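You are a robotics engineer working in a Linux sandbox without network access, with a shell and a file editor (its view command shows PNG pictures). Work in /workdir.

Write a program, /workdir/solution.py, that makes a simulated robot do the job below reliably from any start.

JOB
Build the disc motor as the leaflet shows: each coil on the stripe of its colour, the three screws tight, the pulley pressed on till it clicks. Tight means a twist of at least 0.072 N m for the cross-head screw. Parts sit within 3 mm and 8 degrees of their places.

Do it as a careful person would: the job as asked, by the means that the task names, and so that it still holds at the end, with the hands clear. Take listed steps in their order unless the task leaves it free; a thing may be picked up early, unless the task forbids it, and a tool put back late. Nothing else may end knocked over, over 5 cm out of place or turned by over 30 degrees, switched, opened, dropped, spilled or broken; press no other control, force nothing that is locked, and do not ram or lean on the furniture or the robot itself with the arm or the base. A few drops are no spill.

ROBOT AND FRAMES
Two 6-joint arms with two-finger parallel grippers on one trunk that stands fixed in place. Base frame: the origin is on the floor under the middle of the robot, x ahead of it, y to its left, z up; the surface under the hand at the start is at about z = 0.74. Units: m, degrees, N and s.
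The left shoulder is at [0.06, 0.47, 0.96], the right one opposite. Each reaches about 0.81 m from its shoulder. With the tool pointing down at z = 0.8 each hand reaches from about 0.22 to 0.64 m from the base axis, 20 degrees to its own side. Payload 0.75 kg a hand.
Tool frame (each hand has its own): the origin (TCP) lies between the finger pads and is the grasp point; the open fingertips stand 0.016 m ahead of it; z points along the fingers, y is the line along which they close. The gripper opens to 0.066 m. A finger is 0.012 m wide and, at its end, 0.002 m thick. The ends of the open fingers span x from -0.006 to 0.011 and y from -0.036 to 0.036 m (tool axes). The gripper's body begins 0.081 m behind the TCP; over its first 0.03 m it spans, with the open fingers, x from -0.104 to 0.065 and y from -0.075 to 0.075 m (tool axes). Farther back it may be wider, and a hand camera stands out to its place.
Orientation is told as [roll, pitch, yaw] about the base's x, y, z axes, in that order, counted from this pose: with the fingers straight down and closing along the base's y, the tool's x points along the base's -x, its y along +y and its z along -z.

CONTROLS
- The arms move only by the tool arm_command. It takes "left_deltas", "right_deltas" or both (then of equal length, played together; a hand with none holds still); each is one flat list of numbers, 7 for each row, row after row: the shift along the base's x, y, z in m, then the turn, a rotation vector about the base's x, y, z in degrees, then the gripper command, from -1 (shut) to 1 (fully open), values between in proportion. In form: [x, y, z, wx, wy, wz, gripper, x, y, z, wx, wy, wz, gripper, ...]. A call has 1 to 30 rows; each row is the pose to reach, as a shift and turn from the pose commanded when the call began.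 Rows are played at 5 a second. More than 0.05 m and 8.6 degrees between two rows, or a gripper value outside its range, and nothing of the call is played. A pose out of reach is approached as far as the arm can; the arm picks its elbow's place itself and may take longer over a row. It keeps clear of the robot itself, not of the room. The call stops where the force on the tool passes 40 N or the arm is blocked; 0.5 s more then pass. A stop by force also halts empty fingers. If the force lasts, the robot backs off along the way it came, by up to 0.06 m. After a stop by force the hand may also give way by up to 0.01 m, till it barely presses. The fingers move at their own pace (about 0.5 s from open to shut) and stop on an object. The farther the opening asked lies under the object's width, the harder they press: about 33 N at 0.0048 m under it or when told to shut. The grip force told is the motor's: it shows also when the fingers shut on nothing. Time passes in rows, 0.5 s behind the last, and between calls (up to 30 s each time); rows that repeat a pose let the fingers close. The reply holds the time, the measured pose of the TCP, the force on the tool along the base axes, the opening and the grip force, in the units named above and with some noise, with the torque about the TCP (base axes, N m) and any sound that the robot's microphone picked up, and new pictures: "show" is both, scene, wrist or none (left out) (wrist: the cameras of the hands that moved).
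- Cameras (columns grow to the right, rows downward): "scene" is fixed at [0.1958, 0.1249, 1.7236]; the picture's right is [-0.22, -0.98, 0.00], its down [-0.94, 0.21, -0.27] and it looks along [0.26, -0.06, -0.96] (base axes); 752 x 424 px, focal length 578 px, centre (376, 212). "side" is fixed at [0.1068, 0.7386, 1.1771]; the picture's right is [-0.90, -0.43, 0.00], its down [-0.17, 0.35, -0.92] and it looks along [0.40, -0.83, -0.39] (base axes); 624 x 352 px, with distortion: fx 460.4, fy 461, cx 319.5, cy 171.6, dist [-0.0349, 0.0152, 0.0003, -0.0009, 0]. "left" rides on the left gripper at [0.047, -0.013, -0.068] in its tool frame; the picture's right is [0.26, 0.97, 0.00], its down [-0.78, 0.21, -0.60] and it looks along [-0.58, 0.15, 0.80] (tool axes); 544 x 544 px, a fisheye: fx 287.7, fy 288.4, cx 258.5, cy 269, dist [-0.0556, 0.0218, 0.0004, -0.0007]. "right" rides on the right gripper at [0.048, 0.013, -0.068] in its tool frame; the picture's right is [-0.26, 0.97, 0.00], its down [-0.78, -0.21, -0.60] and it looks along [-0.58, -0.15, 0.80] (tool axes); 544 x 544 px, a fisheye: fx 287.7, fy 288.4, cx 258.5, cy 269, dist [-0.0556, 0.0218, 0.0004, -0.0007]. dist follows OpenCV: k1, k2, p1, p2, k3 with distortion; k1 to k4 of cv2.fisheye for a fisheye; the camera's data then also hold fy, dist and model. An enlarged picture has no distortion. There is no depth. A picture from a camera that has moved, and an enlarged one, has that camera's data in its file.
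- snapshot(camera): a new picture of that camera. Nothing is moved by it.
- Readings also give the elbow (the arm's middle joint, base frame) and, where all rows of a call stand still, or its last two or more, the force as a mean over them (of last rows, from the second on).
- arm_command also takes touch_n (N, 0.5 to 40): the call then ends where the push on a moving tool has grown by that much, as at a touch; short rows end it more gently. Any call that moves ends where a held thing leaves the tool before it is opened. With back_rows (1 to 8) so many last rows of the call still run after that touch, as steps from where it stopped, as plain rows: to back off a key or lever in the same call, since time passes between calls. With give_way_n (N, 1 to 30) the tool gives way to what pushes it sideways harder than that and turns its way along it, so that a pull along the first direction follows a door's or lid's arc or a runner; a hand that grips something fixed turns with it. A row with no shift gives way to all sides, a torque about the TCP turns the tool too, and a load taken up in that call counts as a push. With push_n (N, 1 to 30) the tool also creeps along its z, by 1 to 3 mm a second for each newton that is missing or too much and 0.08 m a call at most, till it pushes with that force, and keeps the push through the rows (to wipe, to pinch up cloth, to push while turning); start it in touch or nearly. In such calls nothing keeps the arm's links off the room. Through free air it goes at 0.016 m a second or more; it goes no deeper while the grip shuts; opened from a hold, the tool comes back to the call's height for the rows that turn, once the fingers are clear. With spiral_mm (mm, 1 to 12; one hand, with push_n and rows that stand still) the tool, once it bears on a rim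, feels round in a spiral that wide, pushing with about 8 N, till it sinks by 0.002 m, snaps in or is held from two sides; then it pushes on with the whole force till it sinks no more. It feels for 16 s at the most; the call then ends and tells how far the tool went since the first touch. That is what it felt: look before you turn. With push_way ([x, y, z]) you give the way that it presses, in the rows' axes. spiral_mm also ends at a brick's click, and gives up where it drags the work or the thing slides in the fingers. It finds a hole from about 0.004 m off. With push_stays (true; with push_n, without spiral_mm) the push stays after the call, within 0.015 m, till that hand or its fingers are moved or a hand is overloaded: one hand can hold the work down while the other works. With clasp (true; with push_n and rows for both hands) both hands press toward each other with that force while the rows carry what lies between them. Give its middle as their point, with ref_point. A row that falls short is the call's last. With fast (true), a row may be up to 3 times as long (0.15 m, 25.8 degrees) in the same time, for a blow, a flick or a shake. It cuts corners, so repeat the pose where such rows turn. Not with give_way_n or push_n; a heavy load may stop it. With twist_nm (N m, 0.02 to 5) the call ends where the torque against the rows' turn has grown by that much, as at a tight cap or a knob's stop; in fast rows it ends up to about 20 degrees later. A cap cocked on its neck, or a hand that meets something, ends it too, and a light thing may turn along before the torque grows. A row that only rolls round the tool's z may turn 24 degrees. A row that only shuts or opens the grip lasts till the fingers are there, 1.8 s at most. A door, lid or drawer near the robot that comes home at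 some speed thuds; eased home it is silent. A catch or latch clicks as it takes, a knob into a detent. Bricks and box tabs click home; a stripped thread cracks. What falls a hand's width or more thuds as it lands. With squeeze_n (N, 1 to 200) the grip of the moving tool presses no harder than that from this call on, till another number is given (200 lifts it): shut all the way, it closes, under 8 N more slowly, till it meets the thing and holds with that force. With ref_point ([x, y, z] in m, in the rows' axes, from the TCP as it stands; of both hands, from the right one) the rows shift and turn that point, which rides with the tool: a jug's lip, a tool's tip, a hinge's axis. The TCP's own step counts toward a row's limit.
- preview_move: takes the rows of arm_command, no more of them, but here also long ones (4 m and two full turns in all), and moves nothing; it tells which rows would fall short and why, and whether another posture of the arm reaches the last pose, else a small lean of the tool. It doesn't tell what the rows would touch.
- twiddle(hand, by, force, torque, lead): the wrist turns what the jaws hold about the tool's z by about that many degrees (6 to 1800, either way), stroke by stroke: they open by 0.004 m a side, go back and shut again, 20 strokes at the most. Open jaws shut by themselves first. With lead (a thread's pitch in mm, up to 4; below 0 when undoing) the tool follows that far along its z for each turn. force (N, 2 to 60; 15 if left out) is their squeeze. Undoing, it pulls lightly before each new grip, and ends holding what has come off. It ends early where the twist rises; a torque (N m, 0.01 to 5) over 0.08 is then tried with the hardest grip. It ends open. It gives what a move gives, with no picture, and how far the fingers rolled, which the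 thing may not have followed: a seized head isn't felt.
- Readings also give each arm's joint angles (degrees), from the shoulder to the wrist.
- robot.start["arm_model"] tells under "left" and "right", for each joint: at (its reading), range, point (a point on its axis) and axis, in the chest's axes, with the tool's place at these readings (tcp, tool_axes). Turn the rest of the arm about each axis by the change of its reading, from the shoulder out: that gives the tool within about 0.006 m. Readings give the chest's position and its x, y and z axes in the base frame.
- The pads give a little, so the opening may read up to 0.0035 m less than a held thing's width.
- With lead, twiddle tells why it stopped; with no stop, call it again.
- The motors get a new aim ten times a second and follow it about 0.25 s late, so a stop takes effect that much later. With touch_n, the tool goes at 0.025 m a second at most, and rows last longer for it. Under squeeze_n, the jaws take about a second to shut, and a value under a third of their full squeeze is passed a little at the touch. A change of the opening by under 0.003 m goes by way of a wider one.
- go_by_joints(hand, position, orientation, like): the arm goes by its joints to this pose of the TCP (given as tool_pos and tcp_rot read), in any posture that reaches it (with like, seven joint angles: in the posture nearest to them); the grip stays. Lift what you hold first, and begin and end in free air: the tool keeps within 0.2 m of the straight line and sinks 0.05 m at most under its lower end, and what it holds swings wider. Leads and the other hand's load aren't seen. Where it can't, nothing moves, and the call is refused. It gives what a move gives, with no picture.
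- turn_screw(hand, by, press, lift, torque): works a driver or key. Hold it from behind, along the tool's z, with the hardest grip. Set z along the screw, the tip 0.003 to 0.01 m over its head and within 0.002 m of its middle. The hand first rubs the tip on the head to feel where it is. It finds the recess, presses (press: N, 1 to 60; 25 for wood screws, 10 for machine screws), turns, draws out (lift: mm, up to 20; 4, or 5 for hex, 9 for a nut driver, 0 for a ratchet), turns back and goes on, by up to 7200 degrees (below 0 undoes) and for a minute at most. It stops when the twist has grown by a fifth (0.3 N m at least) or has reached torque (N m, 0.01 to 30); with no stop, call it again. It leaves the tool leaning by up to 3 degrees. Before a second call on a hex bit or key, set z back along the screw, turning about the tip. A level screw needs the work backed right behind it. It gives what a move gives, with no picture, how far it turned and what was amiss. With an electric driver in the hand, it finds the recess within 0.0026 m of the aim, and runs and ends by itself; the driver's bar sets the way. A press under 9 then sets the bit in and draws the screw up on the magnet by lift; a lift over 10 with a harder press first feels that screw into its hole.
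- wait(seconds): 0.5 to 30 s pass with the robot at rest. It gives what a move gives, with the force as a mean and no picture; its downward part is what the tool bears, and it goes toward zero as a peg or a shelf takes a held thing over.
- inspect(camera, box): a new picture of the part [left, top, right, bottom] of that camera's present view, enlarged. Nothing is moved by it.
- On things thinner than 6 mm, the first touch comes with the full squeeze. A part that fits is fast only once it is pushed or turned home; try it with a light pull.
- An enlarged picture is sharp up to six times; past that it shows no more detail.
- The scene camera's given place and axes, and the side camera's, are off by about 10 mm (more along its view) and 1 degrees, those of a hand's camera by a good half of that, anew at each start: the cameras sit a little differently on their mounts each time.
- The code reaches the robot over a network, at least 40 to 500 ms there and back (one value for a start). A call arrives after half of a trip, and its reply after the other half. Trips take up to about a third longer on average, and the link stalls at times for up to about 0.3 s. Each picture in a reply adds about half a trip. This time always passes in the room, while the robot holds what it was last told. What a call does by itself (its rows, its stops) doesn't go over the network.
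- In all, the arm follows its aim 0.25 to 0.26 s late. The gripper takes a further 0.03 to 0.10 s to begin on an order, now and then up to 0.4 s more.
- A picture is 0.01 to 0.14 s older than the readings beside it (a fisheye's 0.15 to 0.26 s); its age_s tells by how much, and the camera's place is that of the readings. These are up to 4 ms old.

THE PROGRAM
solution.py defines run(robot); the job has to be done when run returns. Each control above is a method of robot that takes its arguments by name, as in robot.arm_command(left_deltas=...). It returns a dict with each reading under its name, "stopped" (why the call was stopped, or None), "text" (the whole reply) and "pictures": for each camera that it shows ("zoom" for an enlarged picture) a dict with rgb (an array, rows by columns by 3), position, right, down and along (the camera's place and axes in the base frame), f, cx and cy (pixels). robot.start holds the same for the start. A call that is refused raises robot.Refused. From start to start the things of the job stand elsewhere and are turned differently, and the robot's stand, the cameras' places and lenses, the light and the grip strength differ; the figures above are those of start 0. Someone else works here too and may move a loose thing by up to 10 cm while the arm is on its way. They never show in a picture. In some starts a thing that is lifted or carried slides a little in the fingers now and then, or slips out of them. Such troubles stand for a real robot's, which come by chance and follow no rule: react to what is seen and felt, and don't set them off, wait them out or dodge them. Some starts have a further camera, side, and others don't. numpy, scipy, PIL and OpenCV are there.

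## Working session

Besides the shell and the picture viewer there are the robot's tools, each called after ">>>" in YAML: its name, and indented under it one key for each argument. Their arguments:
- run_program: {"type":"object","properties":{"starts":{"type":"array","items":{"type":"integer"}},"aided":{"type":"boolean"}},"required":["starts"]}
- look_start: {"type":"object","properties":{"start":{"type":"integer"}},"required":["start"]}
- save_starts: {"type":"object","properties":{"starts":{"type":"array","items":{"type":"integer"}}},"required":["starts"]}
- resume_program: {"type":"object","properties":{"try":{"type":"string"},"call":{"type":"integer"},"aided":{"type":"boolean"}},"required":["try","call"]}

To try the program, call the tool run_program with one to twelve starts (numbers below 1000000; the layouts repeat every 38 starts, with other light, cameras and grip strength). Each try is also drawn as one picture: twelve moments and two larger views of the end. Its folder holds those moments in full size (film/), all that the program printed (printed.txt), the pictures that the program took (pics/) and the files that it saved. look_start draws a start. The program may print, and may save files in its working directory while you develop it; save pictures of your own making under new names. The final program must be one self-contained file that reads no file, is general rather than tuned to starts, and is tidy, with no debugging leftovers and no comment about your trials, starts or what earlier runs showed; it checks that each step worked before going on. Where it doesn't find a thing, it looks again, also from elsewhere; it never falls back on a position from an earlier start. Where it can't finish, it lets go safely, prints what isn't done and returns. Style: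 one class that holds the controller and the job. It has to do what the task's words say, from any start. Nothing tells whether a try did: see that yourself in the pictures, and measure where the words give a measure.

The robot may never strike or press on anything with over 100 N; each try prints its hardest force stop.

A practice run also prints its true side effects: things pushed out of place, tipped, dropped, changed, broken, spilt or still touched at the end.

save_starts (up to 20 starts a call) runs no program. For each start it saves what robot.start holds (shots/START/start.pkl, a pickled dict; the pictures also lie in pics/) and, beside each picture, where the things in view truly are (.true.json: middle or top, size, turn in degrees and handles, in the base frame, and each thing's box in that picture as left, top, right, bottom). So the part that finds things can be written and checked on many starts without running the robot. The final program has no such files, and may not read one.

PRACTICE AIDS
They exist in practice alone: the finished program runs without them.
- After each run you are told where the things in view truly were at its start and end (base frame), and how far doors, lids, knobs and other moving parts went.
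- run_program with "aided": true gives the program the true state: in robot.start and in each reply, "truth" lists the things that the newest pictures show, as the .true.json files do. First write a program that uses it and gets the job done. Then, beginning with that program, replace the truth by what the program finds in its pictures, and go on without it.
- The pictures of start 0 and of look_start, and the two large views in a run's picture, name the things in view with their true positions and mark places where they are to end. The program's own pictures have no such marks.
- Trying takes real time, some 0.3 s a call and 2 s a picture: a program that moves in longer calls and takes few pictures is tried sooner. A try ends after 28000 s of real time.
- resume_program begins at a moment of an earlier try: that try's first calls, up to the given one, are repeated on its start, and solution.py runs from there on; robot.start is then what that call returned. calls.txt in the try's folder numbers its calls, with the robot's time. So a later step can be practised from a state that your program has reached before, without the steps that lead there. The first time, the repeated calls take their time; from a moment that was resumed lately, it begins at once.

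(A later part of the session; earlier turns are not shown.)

```bash
cd /workdir && cat src/m_motion.py src/p_take.py
```

```text
# ---------------------------------------------------------------------------------------------------- the robot


class MotorBuilder:
    """Moves the two arms, keeps track of the kit and does the job."""

    def __init__(self, robot):
        self.robot = robot
        self.arms = [make_arm(hand, robot.start) for hand in ("right", "left")]
        self.base = None
        self.stripes = (ANY,) * 6
        self.steps = leaflet_steps((RED, YELLOW, BLUE) * 2)
        self.things = [Record(kind=kind, at=None, last=None, views=[], relays=0, rethinks=0, fitted=False) for kind in KIT]
        self.furniture, self.fixed = np.zeros((0, 3, 3)), np.zeros((0, 3))
        self.misses, self.searches = [], 0

    # ------------------------------------------------------------------------------------------------ moving

    def call(self, name, **arguments):
        reply = getattr(self.robot, name)(**arguments)
        for arm in self.arms if "right_tool_pos" in reply else ():
            arm.read, arm.gap = read_pose(reply, arm.hand), reply[arm.hand + "_finger_gap"] * 1000
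        return reply

    def send(self, arm, aims, openings, **options):
        """Plays rows to these commanded poses, in as many calls as that takes, and minds what the hand holds."""
        rows, last = [], arm.aim
        for aim, opening in zip(aims, openings):
            d = offset(aim, last)
            rolls = np.linalg.norm(d[:3]) < 1e-3 and np.linalg.norm(np.cross(d[3:], last[:3, 2])) < 1e-5
            n = int(max(np.linalg.norm(d[:3]) / 47, np.degrees(np.linalg.norm(d[3:])) / (23.6 if rolls else 8.3))) + 1
            rows += [(nudge(last, d * k / n), opening) for k in range(1, n + 1)]
            last = aim
        while True:
            deltas = []
            while rows and len(deltas) < 30 and np.linalg.norm(offset(rows[0][0], arm.aim)[3:]) < 2.7:
                last, opening = rows.pop(0)
                d = offset(last, arm.aim)
                deltas.append([*d[:3] / 1000, *np.degrees(d[3:]), np.clip(2 * opening / OPEN - 1, -1, 1)])
            reply = self.call("arm_command", **{arm.hand + "_deltas": np.ravel(deltas).tolist()}, **options)
            arm.aim, arm.opening = last, opening
            astray = reply["stopped"] or "out of reach" in reply["text"]
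            if astray:
                self.take_over(arm)
            if arm.held and arm.gap < 2.5:
                thing, arm.held = arm.held, None
                self.lose(thing, tool_of(arm))
                raise RuntimeError("the %s slipped out of the fingers" % thing.kind.name)
            if astray or not rows:
                return reply

    def take_over(self, arm):
        """Gives the arm a commanded pose that is known, which that at the start or after a stop is not."""
        arm.aim = aim_for(arm, joints(arm, arm.read))
        try:
            self.call("go_by_joints", hand=arm.hand, position=(arm.aim[:3, 3] / 1000).tolist(),
                      orientation=Rotation.from_matrix(arm.aim[:3, :3] @ FINGERS_DOWN).as_euler("xyz", degrees=True).tolist())
        except self.robot.Refused:
            arm.aim = arm.read

    def play(self, arm, path, opening=None, free=True, urge=1.0, **options):
        """Goes through these joint readings, each joint aimed ahead by its friction, and then lets the joints rest so
        that they don't creep on. A new opening is taken first. In free air it learns the sag."""
        start = anchor = joints(arm, arm.read)
        opening = arm.opening if opening is None else opening
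        way, aims = np.zeros(6), [arm.aim] * (opening != arm.opening)
        for q in path:
            moves = abs(q - anchor) > 2e-4
            way, anchor = np.where(moves, np.sign(q - anchor), way), np.where(moves, q, anchor)
            aims.append(aim_for(arm, q, way * urge))
        aims += [aims[-1], aim_for(arm, path[-1])]
        reply = self.send(arm, aims, [opening] * len(aims), **options)
        if free and not reply["stopped"]:
            behind = np.clip(path[-1] - joints(arm, arm.read), -0.008, 0.008) * (abs(path[-1] - start) > 0.012)
            arm.sag = np.clip(0.9 * arm.sag + 0.25 * behind, -0.008, 0.008)
        return reply

    def eased(self, arm, path, pace):
        """Rows along a fine path of joint readings: at most pace mm each, and shorter at both ends."""
        path = np.array(path)
        tools = [frames(arm, q)[0] for q in path]
        steps = np.array([offset(b, a) for a, b in zip(tools, tools[1:])])
        run = np.r_[0, np.cumsum(np.maximum(np.linalg.norm(steps[:, :3], axis=1), 300 * np.linalg.norm(steps[:, 3:], axis=1)))]
        marks = [0.0]
        while marks[-1] < run[-1] or len(marks) < 2:
            left = run[-1] - marks[-1]
            marks.append(marks[-1] + min(pace, pace / 3 + marks[-1], 0.6 * left + pace / 12, left))
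        return list(np.array([np.interp(marks[1:], run, column) for column in path.T]).T)

    def line(self, arm, goal, start=None):
        start = tool_of(arm) if start is None else start
        return [joints_for(arm, nudge(start, offset(goal, start) * k / 8)) for k in range(9)]

    def glide(self, arm, goal, pace=12, **options):
        """Moves the tool along a straight line."""
        return self.play(arm, self.eased(arm, self.line(arm, goal), pace), **options)

    def rates(self, arm, point):
        """How a point of the tool's frame shifts with each of the three big joints."""
        tool, points, axes = frames(arm, joints(arm, arm.read))
        return footing(arm, arm.errors)[:3, :3] @ np.cross(axes, apply(tool, point) - points).T[:, :3]

    def step(self, arm, turned, **options):
        """Turns the three big joints by so much from where they read."""
        return self.play(arm, [joints(arm, arm.read) + np.r_[turned, 0, 0, 0]], **options)

    def settle(self, arm, point, target, aside, heights, tries=6):
        """Brings a point of the tool's frame to within aside of the arc that the shoulder would take it along to the
        target, between two heights over it. A joint that sticks is urged harder."""
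        urge = np.ones(6)
        for k in range(tries + 1):
            rates, now, before = self.rates(arm, point), apply(tool_of(arm), point), joints(arm, arm.read)[:3]
            turned = np.linalg.solve(rates, target - now)
            slide = rates[:2] - np.outer(rates[:2, 1], rates[2]) / rates[2, 1]
            misses, height = np.linalg.norm(slide, axis=0) * abs(turned), now[2] + rates[2, 2] * turned[2] - target[2]
            good = np.linalg.norm(misses) < aside * (1 + 0.08 * k) and heights[0] < now[2] - target[2] < heights[1]
            if good or k == tries:
                return good
            turned[1] = 0 if heights[0] < height < heights[1] else turned[1] + np.mean(heights) / rates[2, 1]
            turned[::2] *= misses[::2] > aside / 2
            self.step(arm, turned, urge=urge)
            share = (joints(arm, arm.read)[:3] - before) * turned / np.maximum(turned ** 2, 1e-12)
            self.note('     settle', rates @ turned, misses, share, urge[:3])
            urge[:3] = np.where((turned != 0) & (share < 0.35), urge[:3] + (0.9, 0.15, 0.3), 1)

    def dip(self, arm, point, target, **options):
        """Lowers a point of the tool's frame to the target's height by the shoulder alone."""
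        drop = target[2] - apply(tool_of(arm), point)[2]
        self.step(arm, [0, drop / self.rates(arm, point)[2, 1], 0], free=False, **options)
        return apply(tool_of(arm), point) - target

    def grip(self, arm, *openings, **options):
        """Takes the fingers through these openings, with the arm at rest."""
        return self.send(arm, [arm.aim] * len(openings), openings, **options)

    def obstacles(self, without=()):
        loose = [apply(t.at, t.kind.dots) for t in self.things if t.at is not None and not any(t is w for w in without)]
        return np.concatenate([self.fixed] + loose)

    def room(self, arm, tool, obstacles, gap=None):
        """The least clearance of the hand, with what it holds, at a pose."""
        load = hull(apply(arm.hold, arm.held.kind.hull.corners)) if arm.held else None
        return min(clearance(self.base, obstacles, tool, arm.gap if gap is None else gap, load))

    def lifted(self, arm, tool, height):
        """The joint readings for a tool raised to a height, and drawn in or out as far as the arm needs for that."""
        tool = shifted(tool, UP * max(0.0, height - tool[2, 3]))
        inward = unit((arm.shoulder - tool[:3, 3]) * (1, 1, 0))
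        options = [joints_for(arm, shifted(tool, inward * d)) for d in (0, 8, 16, 25, 40, 60, -20, -40)]
        return next((q for q in options if freedom(q) > -2), options[0])

    def backed(self, arm, tool, by):
        """The tool drawn back along its fingers, or more nearly straight up where the arm can't go that way."""
        options = [shifted(tool, by * unit(UP * share - tool[:3, 2] * (1 - share))) for share in (0, 0.3, 0.6, 1)]
        return next((option for option in options if freedom(joints_for(arm, option)) > -1), options[-1])

    def route(self, arm, goal, gap):
        """A fine path of joint readings to a pose, over whatever stands between."""
        start, obstacles, best = tool_of(arm), self.obstacles([arm.held]), None
        for height in (0, 810, 840, 870, 900, 940, 990):
            corners = [joints(arm, arm.read), self.lifted(arm, start, height), self.lifted(arm, goal, height), joints_for(arm, goal)]
            legs = [np.linspace(a, b, 2 + int(np.abs(b - a).max() / 0.035)) for a, b in zip(corners, corners[1:])]
            least = min(self.room(arm, true_tool(arm, q), obstacles, gap) for q in legs[1]) if self.base is not None else 99
            if best is None or least > best[0] + 1:
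                best = least, np.concatenate(legs)
            if least > 14:
                break
        return best[1]

    def travel(self, arm, goal, opening=None):
        """Goes to a pose in free air."""
        for _ in range(3):
            reply = self.play(arm, self.eased(arm, self.route(arm, goal, max(arm.gap, opening or 0)), 38), opening)
            if reply["stopped"]:
                raise RuntimeError("the %s arm was stopped on its way: %s" % (arm.hand, reply["stopped"]))
            if np.linalg.norm(offset(tool_of(arm), goal)[:3]) < 12:
                return
            self.note('ASTRAY', offset(tool_of(arm), goal) * DEG)
            self.take_over(arm)
        raise RuntimeError("the %s arm doesn't get where it should" % arm.hand)

    def park(self, arm):
        """Takes an arm out of the other's way."""
        side = np.sign(arm.shoulder[1])
        goal = pose(tool_axes(0, 0), (400, side * 490, 980))
        if span(tool_of(arm)[:3, 3], goal[:3, 3]) > 50:
            self.travel(arm, goal)

    def take_turn(self, arm):
        self.park(next(other for other in self.arms if other is not arm))

    # ------------------------------------------------------------------------------------------------ taking

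    def examine(self, arm, thing):
        """Where a loose part is, as the hand sees it from close by; None if it isn't near where it was."""
        kind, before = thing.kind, thing.at
        view = self.look(arm, before[:3, 3], kind.radius + 16)
        view = view_with(view, screens=np.r_[view.screens, self.known_faces(thing)])
        around = [shifted(before, (x, y, 0)) for x in range(-9, 10, 3) for y in range(-9, 10, 3) if x * x + y * y < 100]
        anyhow = [at @ spun(spin) for at in (before, before @ pose(turn(X, 1))) for spin in kind.spins]
        anyhow += [resting(self.base, kind, rot, before[:3, 3]) for rot in attitudes(kind)]
        found = Record(score=0.0)
        for guesses, reach in (([before @ spun(spin) for spin in kind.spins[:2]], 2), (around, 0.8), (anyhow, min(kind.blob / 2, 12))):
            other = recognise([view], kind, guesses, reach, thing.views)
            found = other if other.score > found.score + 0.02 else found
            self.note('examine', reach, kind.name, arm.hand, other.score, other.count, (other.at - before)[:3, 3], other.at[:3, 2])
            if found.score > 0.68:
                break
        if found.score < kind.sure:
            return None
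        thing.views = thing.views[-4:] + [view]
        return lined_up(kind, right_way_up(kind, found.at, before[:3, 2]), before)

    def widest(self, arm, tool, obstacles, least):
        """The widest opening, of at least so much, for which there is room at a pose."""
        return next((gap for gap in (OPEN, 52, 40) if gap > least and self.room(arm, tool, obstacles, gap) > 5), least)

    def take(self, plan):
        """Picks a part up as planned, unless it turns out to lie otherwise; tells whether it did."""
        arm, thing, kind = plan.arm, plan.thing, plan.thing.kind
        obstacles, nearest = self.obstacles([thing]), apply(inv(plan.take.tool) @ thing.at, kind.hull.corners)[:, 2].min()
        over = self.backed(arm, plan.take.tool, np.clip(TIP[2] - nearest + 18, 28, 46))
        self.take_turn(arm)
        self.travel(arm, over, self.widest(arm, over, obstacles, plan.take.opening))
        seen = self.examine(arm, thing)
        if seen is None:
            self.misses.append(thing.at)
            self.lose(thing, thing.at)
            return False
        tool, change = seen @ inv(thing.at) @ plan.take.tool, offset(seen, thing.at)
        rest = resting(self.base, kind, seen[:3, :3], seen[:3, 3])
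        thing.at = rest if rest[2, 3] > seen[2, 3] - 3 else seen
        spare = min(clearance(self.base, obstacles, shifted(tool, (thing.at - seen)[:3, 3]), plan.take.opening))
        doubtful = np.linalg.norm(change[:3]) > 10 or np.linalg.norm(change[3:]) > 0.15 or spare < -1.5
        thing.rethinks = (thing.rethinks + 1) * doubtful
        if 0 < thing.rethinks < 3 or spare < -4 or freedom(joints_for(arm, tool)) < -3:
            return False
        point, thing.rethinks = TIP - UP * plan.grip.depth, 0
        self.glide(arm, shifted(tool, UP * 0.5), opening=plan.take.opening)
        self.settle(arm, point, apply(tool, point), 1.0 if kind is SCREW else 1.5, (-1.6, 1.2), 4)
        self.note(' at grip', (apply(tool_of(arm), point) - apply(tool, point)), offset(tool_of(arm), tool)[3:] * 57.3)
        self.grip(arm, plan.grip.width + 3, 0, squeeze_n=200)
        self.note(' gap', arm.gap, plan.grip.width, self.reply[arm.hand + '_finger_force'])
        if arm.gap < 0.6 * plan.grip.width:
            self.grip(arm, plan.take.opening)
            self.glide(arm, over, 18)
            raise RuntimeError("the fingers missed the %s" % kind.name)
        arm.held, arm.hold = thing, shifted(plan.hold, (inv(tool_of(arm)) @ tool)[:3, 3] * (1, 0, 1))
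        self.glide(arm, true_tool(arm, self.lifted(arm, tool_of(arm), tool[2, 3] + (55 if kind is DRIVER else 30))))
        self.note(' gap', arm.gap, plan.grip.width)
        return True

    def sight_hold(self, arm, around=None):
        """Measures how the hand holds its part, in a close view that it gives back. Faces around it may hide some of it."""
        kind = arm.held.kind
        close = self.look(arm, apply(tool_of(arm), arm.hold[:3, 3]), kind.radius + 6)
        view = close if around is None else view_with(close, screens=np.r_[close.screens, around])
        pivot = pose(None, TIP - UP * 3)
        near = [(0, 0, 0), (4, 0, 1.5), (-4, 0, 1.5), (4, 0, -1.5), (-4, 0, -1.5), (12, 0, 0), (-12, 0, 0)]
        for moves in (near, list(product((0, -15, 15, -35, 35, -60, 60), (0, -4, 4), (0, -5, 5, 10)))):
            guesses = [view.tool @ pivot @ pose(turn(Y, pitch), (x, 0, z)) @ inv(pivot) @ arm.hold for pitch, x, z in moves]
            firm = firmness((2, 0.7, 2), np.array((2, 4, 2)) * (1 if moves is near else 2.5), view.tool[:3, :3])
            found = best_fit(kind.shape, guesses, [view], firm, (3, 1.6, 0.9) if moves is near else (4, 3, 2, 1.4, 0.9), 400)
            self.note(' hold', found.score, found.count, offset(inv(view.tool) @ found.at, arm.hold) * DEG)
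            if found.score > 0.5:
                break
        if found.score > 0.3:
            arm.hold = inv(view.tool) @ found.at
        return close
```

```bash
cd /workdir && cat src/o_plan.py; sed -n 60,170p src/n_look.py
```

```text
    # ------------------------------------------------------------------------------------------------ planning

    def effort(self, arm, tool):
        if tool[2, 2] > -0.3:
            return math.inf
        q = joints_for(arm, tool)
        return strain(q) + (angle(tool[:3, 2], -UP) / 30) ** 2 if freedom(q) > 0 else math.inf

    def crowding(self, tool, gap, obstacles):
        """What it costs that the hand comes near to things at a pose and on its way there."""
        near = clearance(self.base, obstacles, tool, gap)
        if near[0] > -0.5 and near[1] > 2:
            near = np.minimum(near, clearance(self.base, obstacles, tool @ pose(None, -UP * 15), gap))
        if near[0] <= -0.5 or near[1] <= 2:
            return math.inf
        return (max(0, 3.5 - near[0]) / 1.5) ** 2 + (max(0, 12 - near[1]) / 4) ** 2

    def seatings(self, slots):
        """Gives the ways in which an arm can take a part, held so, to one of these slots."""
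        def endings(arm, hold):
            ends = [Record(slot=slot, seat=self.base @ slot.seat @ spun(way)) for slot in slots for way in turns(slot.kind)]
            for end in ends:
                end.tool = shifted(end.seat, UP * end.slot.until) @ inv(hold)
                end.cost = self.effort(arm, end.tool)
            return ends
        return endings

    def reach(self, arm, point, tilt):
        rot = tool_axes(heading(point - arm.shoulder), tilt)
        return self.effort(arm, pose(rot, point - rot @ TIP))

    def free_spots(self, thing, seat, arm):
        """Places with room to set a thing down, and what it costs for this arm to take it on from there to a seat."""
        kind, obstacles = thing.kind, self.obstacles([thing])
        points = apply(self.base, grid_of(np.arange(-145, 100, 20), np.arange(-380, 400, 20), 0)).reshape(-1, 3)
        points[:, 2] = ground(self.base, points)
        foot = 20 if kind is ROTOR else kind.radius
        room = np.minimum(*(cKDTree(some[:, :2]).query(points[:, :2])[0] - size
                            for some, size in ((obstacles, foot), (obstacles[obstacles[:, 2] > BOARD + 15], kind.radius))))
        free = (room > 14) & (abs(off_board(self.base, points)) > foot + 8)
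        seated = {tilt: self.reach(arm, seat + UP * kind.top, tilt) for tilt in (5, 15, 25, 35)}
        spots = [Record(point=point, cost=min(self.reach(arm, point + UP * kind.top * 1.5, tilt) / 2 + min(cost, 12)
                                              for tilt, cost in seated.items()) + (max(0, 40 - spare) / 15) ** 2)
                 for point, spare in zip(points[free], room[free])]
        return [spot for spot in spots if spot.cost < 30 and span(spot.point, thing.at[:3, 3]) > 30]

    def stagings(self, thing, slots, taker):
        """Gives the ways in which an arm can set a part, held so, down where and how the taker can go on with it: upright,
        or lying with its top towards the taker."""
        kind, tables = thing.kind, {}
        spots = self.free_spots(thing, apply(self.base, slots[0].seat[:3, 3]), taker)
        rots = np.array([tool_axes(way, tilt) for way in range(0, 360, 15) for tilt in range(-50, 55, 5)])
        for arm in self.arms:
            tables[arm.hand] = chosen = []
            for spot in sorted(spots, key=lambda spot: spot.cost + min(self.reach(arm, spot.point + UP * kind.top * 1.5, t) for t in (10, 30))):
                if len(chosen) < 5 and all(span(spot.point, other.point) > 50 for other, _ in chosen):
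                    chosen.append((spot, np.array([self.effort(arm, pose(rot, spot.point + UP * (kind.top + 15))) for rot in rots])))

        def endings(arm, hold):
            axes, ends = rots @ hold[:3, 2], []
            tilts = np.degrees(np.arccos(np.clip(abs(axes[:, 2]) if kind.flips else axes[:, 2], -1, 1)))
            for spot, efforts in tables[arm.hand]:
                towards = axes @ unit((taker.shoulder - spot.point) * (1, 1, 0))
                lying = 11 + 6 * (1 - (abs(towards) if kind.flips else towards)) + ((tilts - 90) / 12) ** 2
                outlook = np.where(tilts <= kind.rights, (tilts / 24) ** 2, np.where(kind.lies & (abs(tilts - 90) < 20), lying, np.inf))
                costs = spot.cost + efforts / 2 + outlook
                for k in np.argsort(costs)[:6]:
                    seat = resting(self.base, kind, rots[k] @ hold[:3, :3], spot.point)
                    ends.append(Record(slot=None, seat=seat, tool=shifted(seat, UP) @ inv(hold), cost=costs[k], onward=spot.cost))
            return ends
        return endings

    def ending(self, ends, gap, obstacles):
        return cheapest(ends, lambda end: self.crowding(end.tool, gap + 5, obstacles), 14)

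    def plan(self, thing, endings, pitches, slants=(0,), without=None):
        """The best way to take a thing up and bring it to one of the endings, if there is any."""
        kind, obstacles, options = thing.kind, self.obstacles([thing, without]), []
        for arm, grip, pitch in product(self.arms, kind.grips, range(-pitches, pitches + 1, 5)):
            tools = [thing.at @ spun(way) @ holding(grip, pitch, slant) for way in turns(kind) for slant in slants]
            takes = [Record(cost=effort / 2 + (14 - play) / 8, tool=tool, opening=grip.width + play + slants[0] / 5)
                     for tool, effort in ((tool, self.effort(arm, tool)) for tool in tools) if effort < 40 for play in (14, 8)]
            if takes:
                hold = right_way_up(kind, inv(holding(grip, pitch)), -UP)
                ends = endings(arm, hold)
                least = min(take.cost for take in takes) + min([end.cost for end in ends] + [math.inf])
                options.append(Record(cost=least + min(abs(pitch) / 40, 1.6) ** 2 + grip.cost, least=least, arm=arm, grip=grip,
                                      hold=hold, takes=takes, ends=ends, endings=endings, thing=thing))

        def extra(option):
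            option.take = cheapest(option.takes, lambda take: self.crowding(take.tool, take.opening, obstacles), 14)
            if option.take.cost == math.inf:
                return math.inf
            option.end = self.ending(option.ends, option.grip.width, obstacles)
            return option.take.cost + option.end.cost - option.least
        return cheapest(options, extra, 150)

    def relay(self, thing, slots, taker, slants):
        """The best way to bring a thing to a free spot, with the cost of the way on from there."""
        kind = thing.kind
        plan = self.plan(thing, self.stagings(thing, slots, taker), 120 if kind.lies else kind.pitches, slants)
        if plan.cost < math.inf:
            there = Record(kind=kind, at=settled(self.base, kind, plan.end.seat))
            onward = self.plan(there, self.seatings(slots), kind.pitches, without=thing).cost
            plan.cost += min(onward, 25 + plan.end.onward) - plan.end.onward + 2 + 6 * thing.relays + 20 * (kind.rights < 10)
        return plan

    def best_plan(self, thing, slots):
        """Straight to its slot where that is easy, else by way of a free spot; with a slanted grip if nothing else will do."""
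        for slants in ((0,), (14, -14), (26, -26)):
            plan = self.plan(thing, self.seatings(slots), thing.kind.pitches, slants)
            if plan.cost > 7:
                plan = min([plan] + [self.relay(thing, slots, arm, slants) for arm in self.arms], key=lambda plan: plan.cost)
            if plan.cost < math.inf:
                break
        return plan

    def find_board(self):
        for x, y, tilt in ((330, 170, 5), (400, 260, 10), (300, 130, 15)):
            views = []
            for arm in self.arms:
                self.travel(arm, pose(tool_axes(0, tilt), (x, y * np.sign(arm.shoulder[1]), 1010)), OPEN)
            for arm in self.arms:
                view = self.look(arm)
                arm.white = view.white = rough_white(view)
                self.sight_fingers(arm, view)
                calibrate(arm)
                views.append(register(arm, view))
            finds = [find_base(view) for view in views]
            best = max(finds, key=lambda found: found.score * min(1, found.count / 250))
            if best.score > 0.4:
                self.base = spun(heading(best.at[:3, 0]), (*best.at[:2, 3], BOARD))
                self.furnish(placed(joined(base_shape(), fixtures_shape()), self.base), 3)
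                for view, found in zip(views, finds):
                    near = found.score > 0.4 and span(found.at[:3, 3], best.at[:3, 3]) < 60
                    self.sight_base(view.arm, view, found.at if near else None)
                return views
        raise RuntimeError("the motor's base is nowhere to be seen")

    def glance(self, arm, point, distance, spin=None, opening=OPEN):
        """Goes to take a picture of the place round a point, from above and with the wrist spun so if it can."""
        def taste(tool, q):
            spun_off = angle(tool[:3, 0], -X) / 40 if spin is None else (np.degrees(q[5]) - spin) / 25
            return (angle(tool[:3, 2], -UP) / 25) ** 2 + spun_off ** 2
        tool = self.viewpoint(arm, point, distance, taste)
        if tool is None:
            return []
        self.take_turn(arm)
        self.travel(arm, tool, opening)
        return [self.look(arm)]

    def rounds(self, arm):
        """The points that an arm looks at to see its half of the table."""
        side = np.sign(arm.shoulder[1])
        return [self.base[:3, 3] + (x, side * y, 0) for x, y in ((110, 90), (-120, 90), (-120, 280), (110, 280))]

    def survey(self):
        """Calibrates both arms on the base, and takes pictures of all that lies on and around the board."""
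        for arm in self.arms:
            self.take_over(arm)
        views = self.find_board()
        for arm in self.arms[::-1]:
            stops = [(self.base[:3, 3], 210, spin, opening) for spin, opening in ((-100, 30), (20, 10), (110, OPEN))]
            for k, stop in enumerate(stops + [(point, 270) for point in self.rounds(arm)]):
                for view in self.glance(arm, *stop):
                    if k < len(stops):
                        self.sight_fingers(arm, view)
                    self.sight_base(arm, view)
                    views.append(view)
            own = [register(arm, view) for view in views if view.arm is arm]
            arm.white = board_white(own, self.base)
            for view in own:
                self.sight_base(arm, register(arm, view))
        return [register(view.arm, view) for view in views]

    def take_stock(self, views):
        """Reads the stripes, and finds the leaflet and the parts."""
        self.stripes = read_stripes(views, self.base)
        self.steps = leaflet_steps(self.stripes)
        leaflet = find_leaflet(views, self.base)
        if leaflet is not None:
            self.furnish(placed(leaflet_shape(), leaflet), 7)
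        for thing in self.things:
            self.locate(thing.kind, views)

    def known_faces(self, without=None):
        parts = [apply(t.at, t.kind.shape.faces) for t in self.things if t.at is not None and t is not without]
        return np.concatenate([self.furniture] + parts)

    def locate(self, kind, views, doubted=()):
        """Finds missing parts of a kind in these views, but not at the doubted poses; tells if there were any."""
        missing = [t for t in self.things if t.kind is kind and t.at is None]
        taken = [t.at for t in self.things if t.kind is kind and t.at is not None] + list(doubted)
        poses = find_parts(views, self.base, kind, len(missing), self.known_faces(), taken) if missing else []
        for thing, at in zip(missing, poses):
            thing.at, thing.views = at, best_views(views, at[:3, 3], 4)
            self.note('found', kind.name, (inv(self.base) @ at)[:3, 3].round(), at[:3, 2])
        return bool(poses)

    def lose(self, thing, near):
        thing.at, thing.last = None, near[:3, 3]

    def search(self, thing):
        """Looks for a part round the place where it was last, and then all over the table, from other sides each time."""
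        self.searches += 1
        views, turned = [], (0, 70, -70)[self.searches % 3]
        doubted = [at for at in self.misses if sum(span(at[:3, 3], other[:3, 3]) < 10 for other in self.misses) > 1]
        tours = [[(arm, point, turned) for point in self.rounds(arm)] for arm in self.arms]
        if thing.last is not None:
            arm, point = min(self.arms, key=lambda arm: span(arm.shoulder, thing.last)), np.r_[thing.last[:2], BOARD]
            tours.insert(0, [(arm, point, turned / 2 + spin) for spin in (-70, 70)])
        for tour in tours:
            for arm, point, spin in tour:
                views += self.glance(arm, point, 270, spin)
            if self.locate(thing.kind, views, doubted):
                return
        self.misses = []
        raise RuntimeError("a %s is nowhere to be seen" % thing.kind.name)
```

```bash
cd /workdir && ls -l --time-style=full-iso runs/031_start0/state_* runs/031_start5/state_* runs/031_start2/state_* runs/031_start0/log.pkl runs/031_start5/log.pkl | awk '{print $7,$9}'; grep CHECKP runs/031_start0/notes.txt runs/031_start5/notes.txt; ls -l --time-style=full-iso runs/031_start0/pics/*.png | awk '{print $7,$9}' | sed -n '1~12p'; grep " head " runs/031_start5/notes.txt | grep -v "at head" | awk '{print $1,$(NF-2),$(NF-1),$NF}' | tr '\n' ';'
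```

```text
22:46:17.116228426 runs/031_start0/log.pkl
22:26:15.680282381 runs/031_start0/state_268.pkl
22:26:49.804280849 runs/031_start0/state_276.pkl
21:51:20.324376481 runs/031_start0/state_37.pkl
21:52:50.040372452 runs/031_start0/state_57.pkl
21:54:27.108368093 runs/031_start0/state_78.pkl
21:51:32.664375927 runs/031_start2/state_37.pkl
21:53:08.676371615 runs/031_start2/state_58.pkl
21:54:30.684367933 runs/031_start2/state_81.pkl
22:34:55.388259042 runs/031_start5/log.pkl
22:25:15.908285066 runs/031_start5/state_242.pkl
22:25:54.612283327 runs/031_start5/state_249.pkl
21:51:28.064376134 runs/031_start5/state_37.pkl
21:53:08.248371635 runs/031_start5/state_59.pkl
21:54:49.304367096 runs/031_start5/state_79.pkl
runs/031_start0/notes.txt:37 t74 CHECKPOINT 
runs/031_start0/notes.txt:57 t119 CHECKPOINT 
runs/031_start0/notes.txt:78 t153 CHECKPOINT in
runs/031_start0/notes.txt:268 t539 CHECKPOINT down
runs/031_start0/notes.txt:276 t553 CHECKPOINT held
runs/031_start5/notes.txt:37 t77 CHECKPOINT 
runs/031_start5/notes.txt:59 t130 CHECKPOINT 
runs/031_start5/notes.txt:79 t168 CHECKPOINT in
runs/031_start5/notes.txt:242 t521 CHECKPOINT down
runs/031_start5/notes.txt:249 t538 CHECKPOINT held
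00:00:00.000000000 runs/031_start0/pics/000_left.png
00:00:00.000000000 runs/031_start0/pics/028_left.png
00:00:00.000000000 runs/031_start0/pics/073_zoom.png
00:00:00.000000000 runs/031_start0/pics/124_zoom.png
00:00:00.000000000 runs/031_start0/pics/193_zoom.png
00:00:00.000000000 runs/031_start0/pics/260_zoom.png
00:00:00.000000000 runs/031_start0/pics/320_right.png
00:00:00.000000000 runs/031_start0/pics/351_zoom.png
00:00:00.000000000 runs/031_start0/pics/384_right.png
00:00:00.000000000 runs/031_start0/pics/466_zoom.png
00:00:00.000000000 runs/031_start0/pics/533_zoom.png
79 0.62 -0.23 -0.31];82 0.43 1.3 -0.36];88 [1.36 0.65 0.28];92 1.22 1. -0.03];95 1.79 0.53 -0.44];98 1.15 2.02 -0.31];101 1.56 1.2 -0.11];106 [2.02 1.29 0.05];109 2.05 0.87 -0.23];112 1.84 0.26 -0.07];116 [1.42 0.59 0.02];121 [1.56 0.29 0.27];126 1.88 0.42 -0.07];131 2.26 0.58 -0.21];136 [2.84 1.08 0.19];141 [2.61 1.6 0.43];146 [2.74 1.43 0.65];151 2.99 1.7 -0.08];156 [2.65 0.74 0.45];161 -0.06 0.2 ];166 -0.25 0. ];171 2.67 -0.41 0.03];176 [3.34 0.21 0.67];181 3.37 -0.26 0.11];186 3.84 0.5 -0.25];191 [4.3 0.15 0.07];196 4.89 0.87 -0.11];201 5.06 0.75 -0.03];206 [5.24 0.72 0.26];211 [5.95 0.54 0.08];216 [5.47 0.81 0.06];221 5.89 1.39 -0.02];226 [6.55 1.45 0.73];231 [6.82 1.59 0.32];236 [6.75 1.99 0.24];241 [7.16 1.99 0.24];253 8.33 3.6 -2.71];282 7.76 0.3 -1.83];285 7.06 1.92 -2.14];311 7.6 0.15 -1.67];
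```

```bash
cd /workdir && cat v/t9.py; cat src/c_arm.py src/e_room.py
```

```text
exec(open('/workdir/lib.py').read())
import copy
MotorBuilder.note=lambda *a:None
L0=getrun('028_start1'); LEAF={}
def world(s):
    d=MotorBuilder.__new__(MotorBuilder); d.arms=copy.deepcopy(L0.arms)
    for a in d.arms: a.errors=a.errors*0
    d.base=spun(0,base_of(s)); d.things=[]; lf=spun(0,(170,0,-9))
    if s in SET:
        L=getrun('028_start%d'%s); F=pickle.load(open(L.dir+'/found.pkl','rb')); lf=inv(L.base)@F['leaflet']
    for t in true_parts(s):
        k=t.kind; c=t.c.copy()
        out=np.array([(c[0]>100)*1.-(c[0]<-165),(c[1]>280 and -165<c[0]<110)*1.,0]); out=out if out.any() else Y
        rot=turn(np.cross(UP,out),t.tilt)@turn(UP,t.yaw if t.tilt<80 else 90*round(t.yaw/90))
        at=spun(0,(25,-190,14)) if k is PLATE else pose(rot,c-rot@(0,0,11)*(k is ROTOR))
        if s in SET:
            f=min([inv(L.base)@a for n,a in F['things'] if n==k.name],key=lambda a:span(a[:3,3],at[:3,3]))
            if abs(angle(f[:3,2],UP)-t.tilt)<10: at=f
        d.things.append(Record(kind=k,at=d.base@at,done=False,relays=0))
    d.fixed=np.r_[apply(d.base,dots(joined(base_shape(),fixtures_shape()),3)),apply(d.base@lf,dots(leaflet_shape(),7))]
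    return d
def show(t,p,t0):
    r=inv(d.base)@t.at
    if p.cost==math.inf: return '%s %s t%d NO PLAN'%(t.kind.name,r[:3,3].round(),angle(r[:3,2],UP))
    h=inv(p.take.tool)@t.at
    return '%s %s t%d: %s cost %.1f (take %.1f tilt %d elb %d; end %.1f tilt %d elb %d) pitch %d w%.0f -> %s t%d %.1fs'%(t.kind.name,r[:3,3].round(),angle(r[:3,2],UP),p.arm.hand[0],p.cost,p.take.cost,angle(p.take.tool[:3,2],-UP),np.degrees(joints_for(p.arm,p.take.tool)[2]),p.end.cost,angle(p.end.tool[:3,2],-UP),np.degrees(joints_for(p.arm,p.end.tool)[2]),angle(h[:3,2],-UP),p.grip.width,p.end.slot.name[4:] if p.end.slot else (inv(d.base)@p.end.seat)[:3,3].round(),angle(p.end.seat[:3,2],UP),time.time()-t0)
for s in [int(a) for a in sys.argv[2:]]:
    d=world(s); print('=====',s,d.base[:2,3]); relays=0
    for step in leaflet_steps((BLUE,RED,YELLOW)*2):
        for t in [t for t in d.things if not t.done and any(t.kind is sl.kind for sl in step)]:
            for k in range(5):
                slots=[sl for sl in step if sl.kind is t.kind and not sl.thing]
                if not slots: break
                t0=time.time(); p=d.best_plan(t,slots)
                if p.cost>float(sys.argv[1]) or not p.end.slot: print(show(t,p,t0))
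                if p.cost==math.inf: break
                if p.end.slot: p.end.slot.thing=t; t.done=True; t.at=p.end.seat; break
                t.at=settled(d.base,t.kind,p.end.seat); t.relays+=1
# ---------------------------------------------------------------------------------------------------- arms

JOINT_AXES = np.eye(3)[[2, 1, 1, 0, 1, 0]]  # azimuth, shoulder, elbow, forearm roll, wrist pitch, wrist roll
FLANGE = np.array([[0.0, 0, 1], [0, 1, 0], [-1, 0, 0]])
FINGERS_DOWN = np.diag([-1.0, 1, -1])
# Spreads of what the readings don't tell: the zero of each joint, the arm's foot and the camera's mount.
DOUBT = np.r_[np.radians([0.3, 0.6, 0.6, 2, 2, 2]), 25, 25, 8, np.radians([1.2, 1.2, 4]), 7, 7, 7, np.radians([0.7] * 3)]
TIP = np.array([3.0, 0, 16])  # the middle of the fingertips in the tool's frame
OPEN = 66.0


def make_arm(hand, start):
    model = start["arm_model"][hand]
    shoulder, elbow, wrist = (np.array(model["point"][k]) * 1000 for k in (1, 3, 5))
    links = np.linalg.norm([elbow - shoulder, wrist - elbow, np.array(model["tcp"]) * 1000 - wrist], axis=1)
    read = read_pose(start, hand)
    return Record(hand=hand, shoulder=shoulder + np.array(start["chest position"]) * 1000, links=links,
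                  errors=np.zeros(len(DOUBT)), sightings=[], camera=inv(read) @ make_view(start["pictures"][hand], 1).told,
                  white=np.full(3, 110.0), read=read, aim=None, sag=np.zeros(6), opening=OPEN,
                  gap=OPEN, held=None, hold=None, width=0.0)


def read_pose(reply, hand):
    rot = Rotation.from_euler("xyz", reply[hand + "_tcp_rot"], degrees=True).as_matrix()
    return pose(rot @ FINGERS_DOWN, np.array(reply[hand + "_tool_pos"]) * 1000)


def frames(arm, q):
    """The tool's pose as it would be read, and a point and the direction of each joint's axis."""
    rot, at, points, axes = np.eye(3), arm.shoulder, [], []
    for turned, axis, link in zip(q, JOINT_AXES, (0, arm.links[0], arm.links[1], 0, 0, arm.links[2])):
        points.append(at)
        axes.append(rot @ axis)
        rot = rot @ cv2.Rodrigues(axis * turned)[0]
        at = at + rot[:, 0] * link
    return pose(rot @ FLANGE, at), np.array(points), np.array(axes)


def joints(arm, tool):
    a, b, c = arm.links
    w = tool[:3, 3] - c * tool[:3, 2] - arm.shoulder
    d = min(np.linalg.norm(w), a + b - 1e-3)
    azimuth = math.atan2(w[1], w[0])
    lift = -math.atan2(w[2], math.hypot(w[0], w[1])) - math.acos(max(-1, min(1, (a * a + d * d - b * b) / (2 * a * d))))
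    elbow = math.acos(max(-1, min(1, (d * d - a * a - b * b) / (2 * a * b))))
    ca, sa, ce, se = math.cos(azimuth), math.sin(azimuth), math.cos(lift + elbow), math.sin(lift + elbow)
    m = np.array([[ca * ce, sa * ce, -se], [-sa, ca, 0], [ca * se, sa * se, ce]]) @ tool[:3, :3] @ FLANGE.T
    return np.array([azimuth, lift, elbow, math.atan2(m[1, 0], -m[2, 0]), math.acos(max(-1, min(1, m[0, 0]))),
                     math.atan2(m[0, 1], m[0, 2])])


def footing(arm, errors):
    return nudge(pose(None, arm.shoulder), errors[6:12]) @ pose(None, -arm.shoulder)


def true_tool(arm, q, errors=None):
    """Where the tool is when the joints read q."""
    errors = arm.errors if errors is None else errors
    return footing(arm, errors) @ frames(arm, q + errors[:6])[0]


def true_camera(arm, errors=None):
    """The camera's pose in the tool's frame."""
    return nudge(arm.camera, (arm.errors if errors is None else errors)[12:])


def joints_for(arm, tool):
    """What the joints read when the tool truly is at this pose."""
    return joints(arm, inv(footing(arm, arm.errors)) @ tool) - arm.errors[:6]


def tool_of(arm):
    return true_tool(arm, joints(arm, arm.read))


def aim_for(arm, q, way=0.0):
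    """The pose to command for joint readings q: against gravity, and against friction in joints that move some way."""
    reach = span(frames(arm, q)[0][:3, 3], arm.shoulder)
    sag, friction = (0, -0.0023 * reach, -0.48, 0, 0, 0), (0.08, 0.2 + 0.0013 * reach, 0.42, 0.18, 0.26, 0.15)
    return frames(arm, q + arm.sag + np.radians(sag) + np.radians(friction) * way)[0]


def freedom(q):
    """By about how many degrees the joints are inside the range in which the arm moves well, clear of the trunk."""
    _, lift, elbow, roll, pitch, spin = np.degrees(q)
    ahead = 303 * (math.cos(q[1]) + math.cos(q[1] + q[2])) * math.cos(q[0])
    return min(-lift - 10, lift + 150, elbow - 14, 147 - elbow, 97 - abs(roll), pitch - 10, 117 - pitch, 167 - abs(spin),
               (ahead - 140) / 6)


def strain(q):
    """How awkward a posture is for fine work."""
    _, lift, elbow, roll, pitch, spin = np.degrees(q)
    return ((max(0, 60 - elbow) / 17) ** 2 + (max(0, 35 - pitch) / 12) ** 2 + (roll / 45) ** 2 + (spin / 150) ** 4
            + (max(0, lift + 16) / 5) ** 2)


def tool_axes(azimuth, tilt, spin=0.0):
    """A tool that points down, leans its fingers by tilt towards the azimuth and is spun about its own axis."""
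    return turn(UP, azimuth) @ turn(Y, -tilt) @ FINGERS_DOWN @ turn(UP, spin)


def calibrate(arm):
    """Finds the errors that best explain all sightings of the base and of the hand's own fingers."""
    def misses(scaled):
        errors = scaled * DOUBT
        camera = true_camera(arm, errors)
        return np.concatenate([scaled] + [
            s.weight @ offset((np.eye(4) if s.q is None else true_tool(arm, s.q, errors)) @ camera @ s.seen, s.truth)
            for s in arm.sightings])
    arm.errors = least_squares(misses, arm.errors / DOUBT, loss="soft_l1", f_scale=2.5, max_nfev=8).x * DOUBT


def register(arm, view):
    """Places a view of the hand's camera, and the fingers that hide parts of it, by the arm's present calibration."""
    view.tool = true_tool(arm, view.q)
    view.at, view.white = view.tool @ true_camera(arm) @ view.lens, arm.white
    view.screens = apply(view.tool, finger_shape(view.gap, whole=True).faces)
    return view


def sighting(view, found, truth, slack, q=None):
    """A fitted pose as the camera saw it, weighted by the fit's own spread and a slack on top of it."""
    spread = np.linalg.inv(found.info + np.eye(6) * 1e-6) * 4 + np.linalg.inv(slack)
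    return Record(q=q, seen=view.lens @ inv(view.at) @ found.at, truth=truth, weight=np.linalg.cholesky(np.linalg.inv(spread)).T)


# ---------------------------------------------------------------------------------------------------- clearance


def hull(points):
    """A convex solid: its corners and the planes of its faces."""
    found = ConvexHull(points)
    return Record(corners=np.asarray(points, float)[found.vertices], planes=np.unique(found.equations.round(4), axis=0))


def dots(shape, step):
    """Points about a step apart on those faces of a shape that don't look down."""
    a, b, c = shape.faces.transpose(1, 0, 2)
    normal = np.cross(b - a, c - a)
    area = np.linalg.norm(normal, axis=1) / 2 * (unit(normal)[:, 2] > -0.9)
    chance = np.random.default_rng(0)
    k = chance.choice(len(area), int(6 * area.sum() / step ** 2), p=area / area.sum())
    u, v = np.sort(chance.random((2, len(k), 1)), axis=0)
    points = np.r_[a, a[k] * u + b[k] * (v - u) + c[k] * (1 - v)]
    return points[np.unique(np.round(points / step), axis=0, return_index=True)[1]]


def box(x0, x1, y0, y1, z0, z1):
    return np.r_[oblong(x0, x1, y0, y1, z0), oblong(x0, x1, y0, y1, z1)]


FINGER_END = hull(np.r_[oblong(-1.5, 8.5, 0, 1.8, 16.1), oblong(-17.5, 17.3, 4.5, 21.7, -28)])
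FINGER_ROOT = hull(np.r_[oblong(-17.5, 17.3, 4.5, 21.7, -28), oblong(-26, 31, 6, 31, -48), oblong(-38, 30, 8, 32, -84)])
BODY = [hull(box(*sizes)) for sizes in ((-36, 36, -76, 76, -200, -81), (30, 68, -32, 32, -105, -56),
                                        (-106, -30, -36, 36, -160, -92))]


def distance(solid, points):
    """About how far the nearest of the points is from a convex solid; below zero, inside it."""
    return (points @ solid.planes[:, :3].T + solid.planes[:, 3]).max(1).min(initial=99.0)


def clearance(base, obstacles, tool, gap, load=None):
    """How near the fingertips, and how near the rest of the hand or its load, come to the obstacles or the ground."""
    near = apply(inv(tool), obstacles[np.abs(obstacles - tool[:3, 3]).max(1) < 200])
    folded = np.c_[near[:, 0], np.abs(near[:, 1]) - gap / 2, near[:, 2]]

    def above(corners):
        points = apply(tool, corners)
        return (points[:, 2] - ground(base, points, 1.0)).min()

    def finger(solid):
        corners = solid.corners + (0, gap / 2, 0)
        return min(distance(solid, folded), above(np.r_[corners, corners * (1, -1, 1)]))

    rest = [finger(FINGER_ROOT)] + [min(distance(s, near), above(s.corners)) for s in BODY + ([load] if load else [])]
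    return finger(FINGER_END), min(rest)


def cheapest(options, extra, patience):
    """The option that costs least once an extra, which is slow to reckon, is added; the likeliest are tried first."""
    best = Record(cost=math.inf)
    for option in sorted(options, key=lambda option: option.cost)[:patience]:
        if option.cost >= best.cost:
            break
        cost = option.cost + extra(option)
        if cost < best.cost:
            best = Record(**{**vars(option), "cost": cost})
    return best
```

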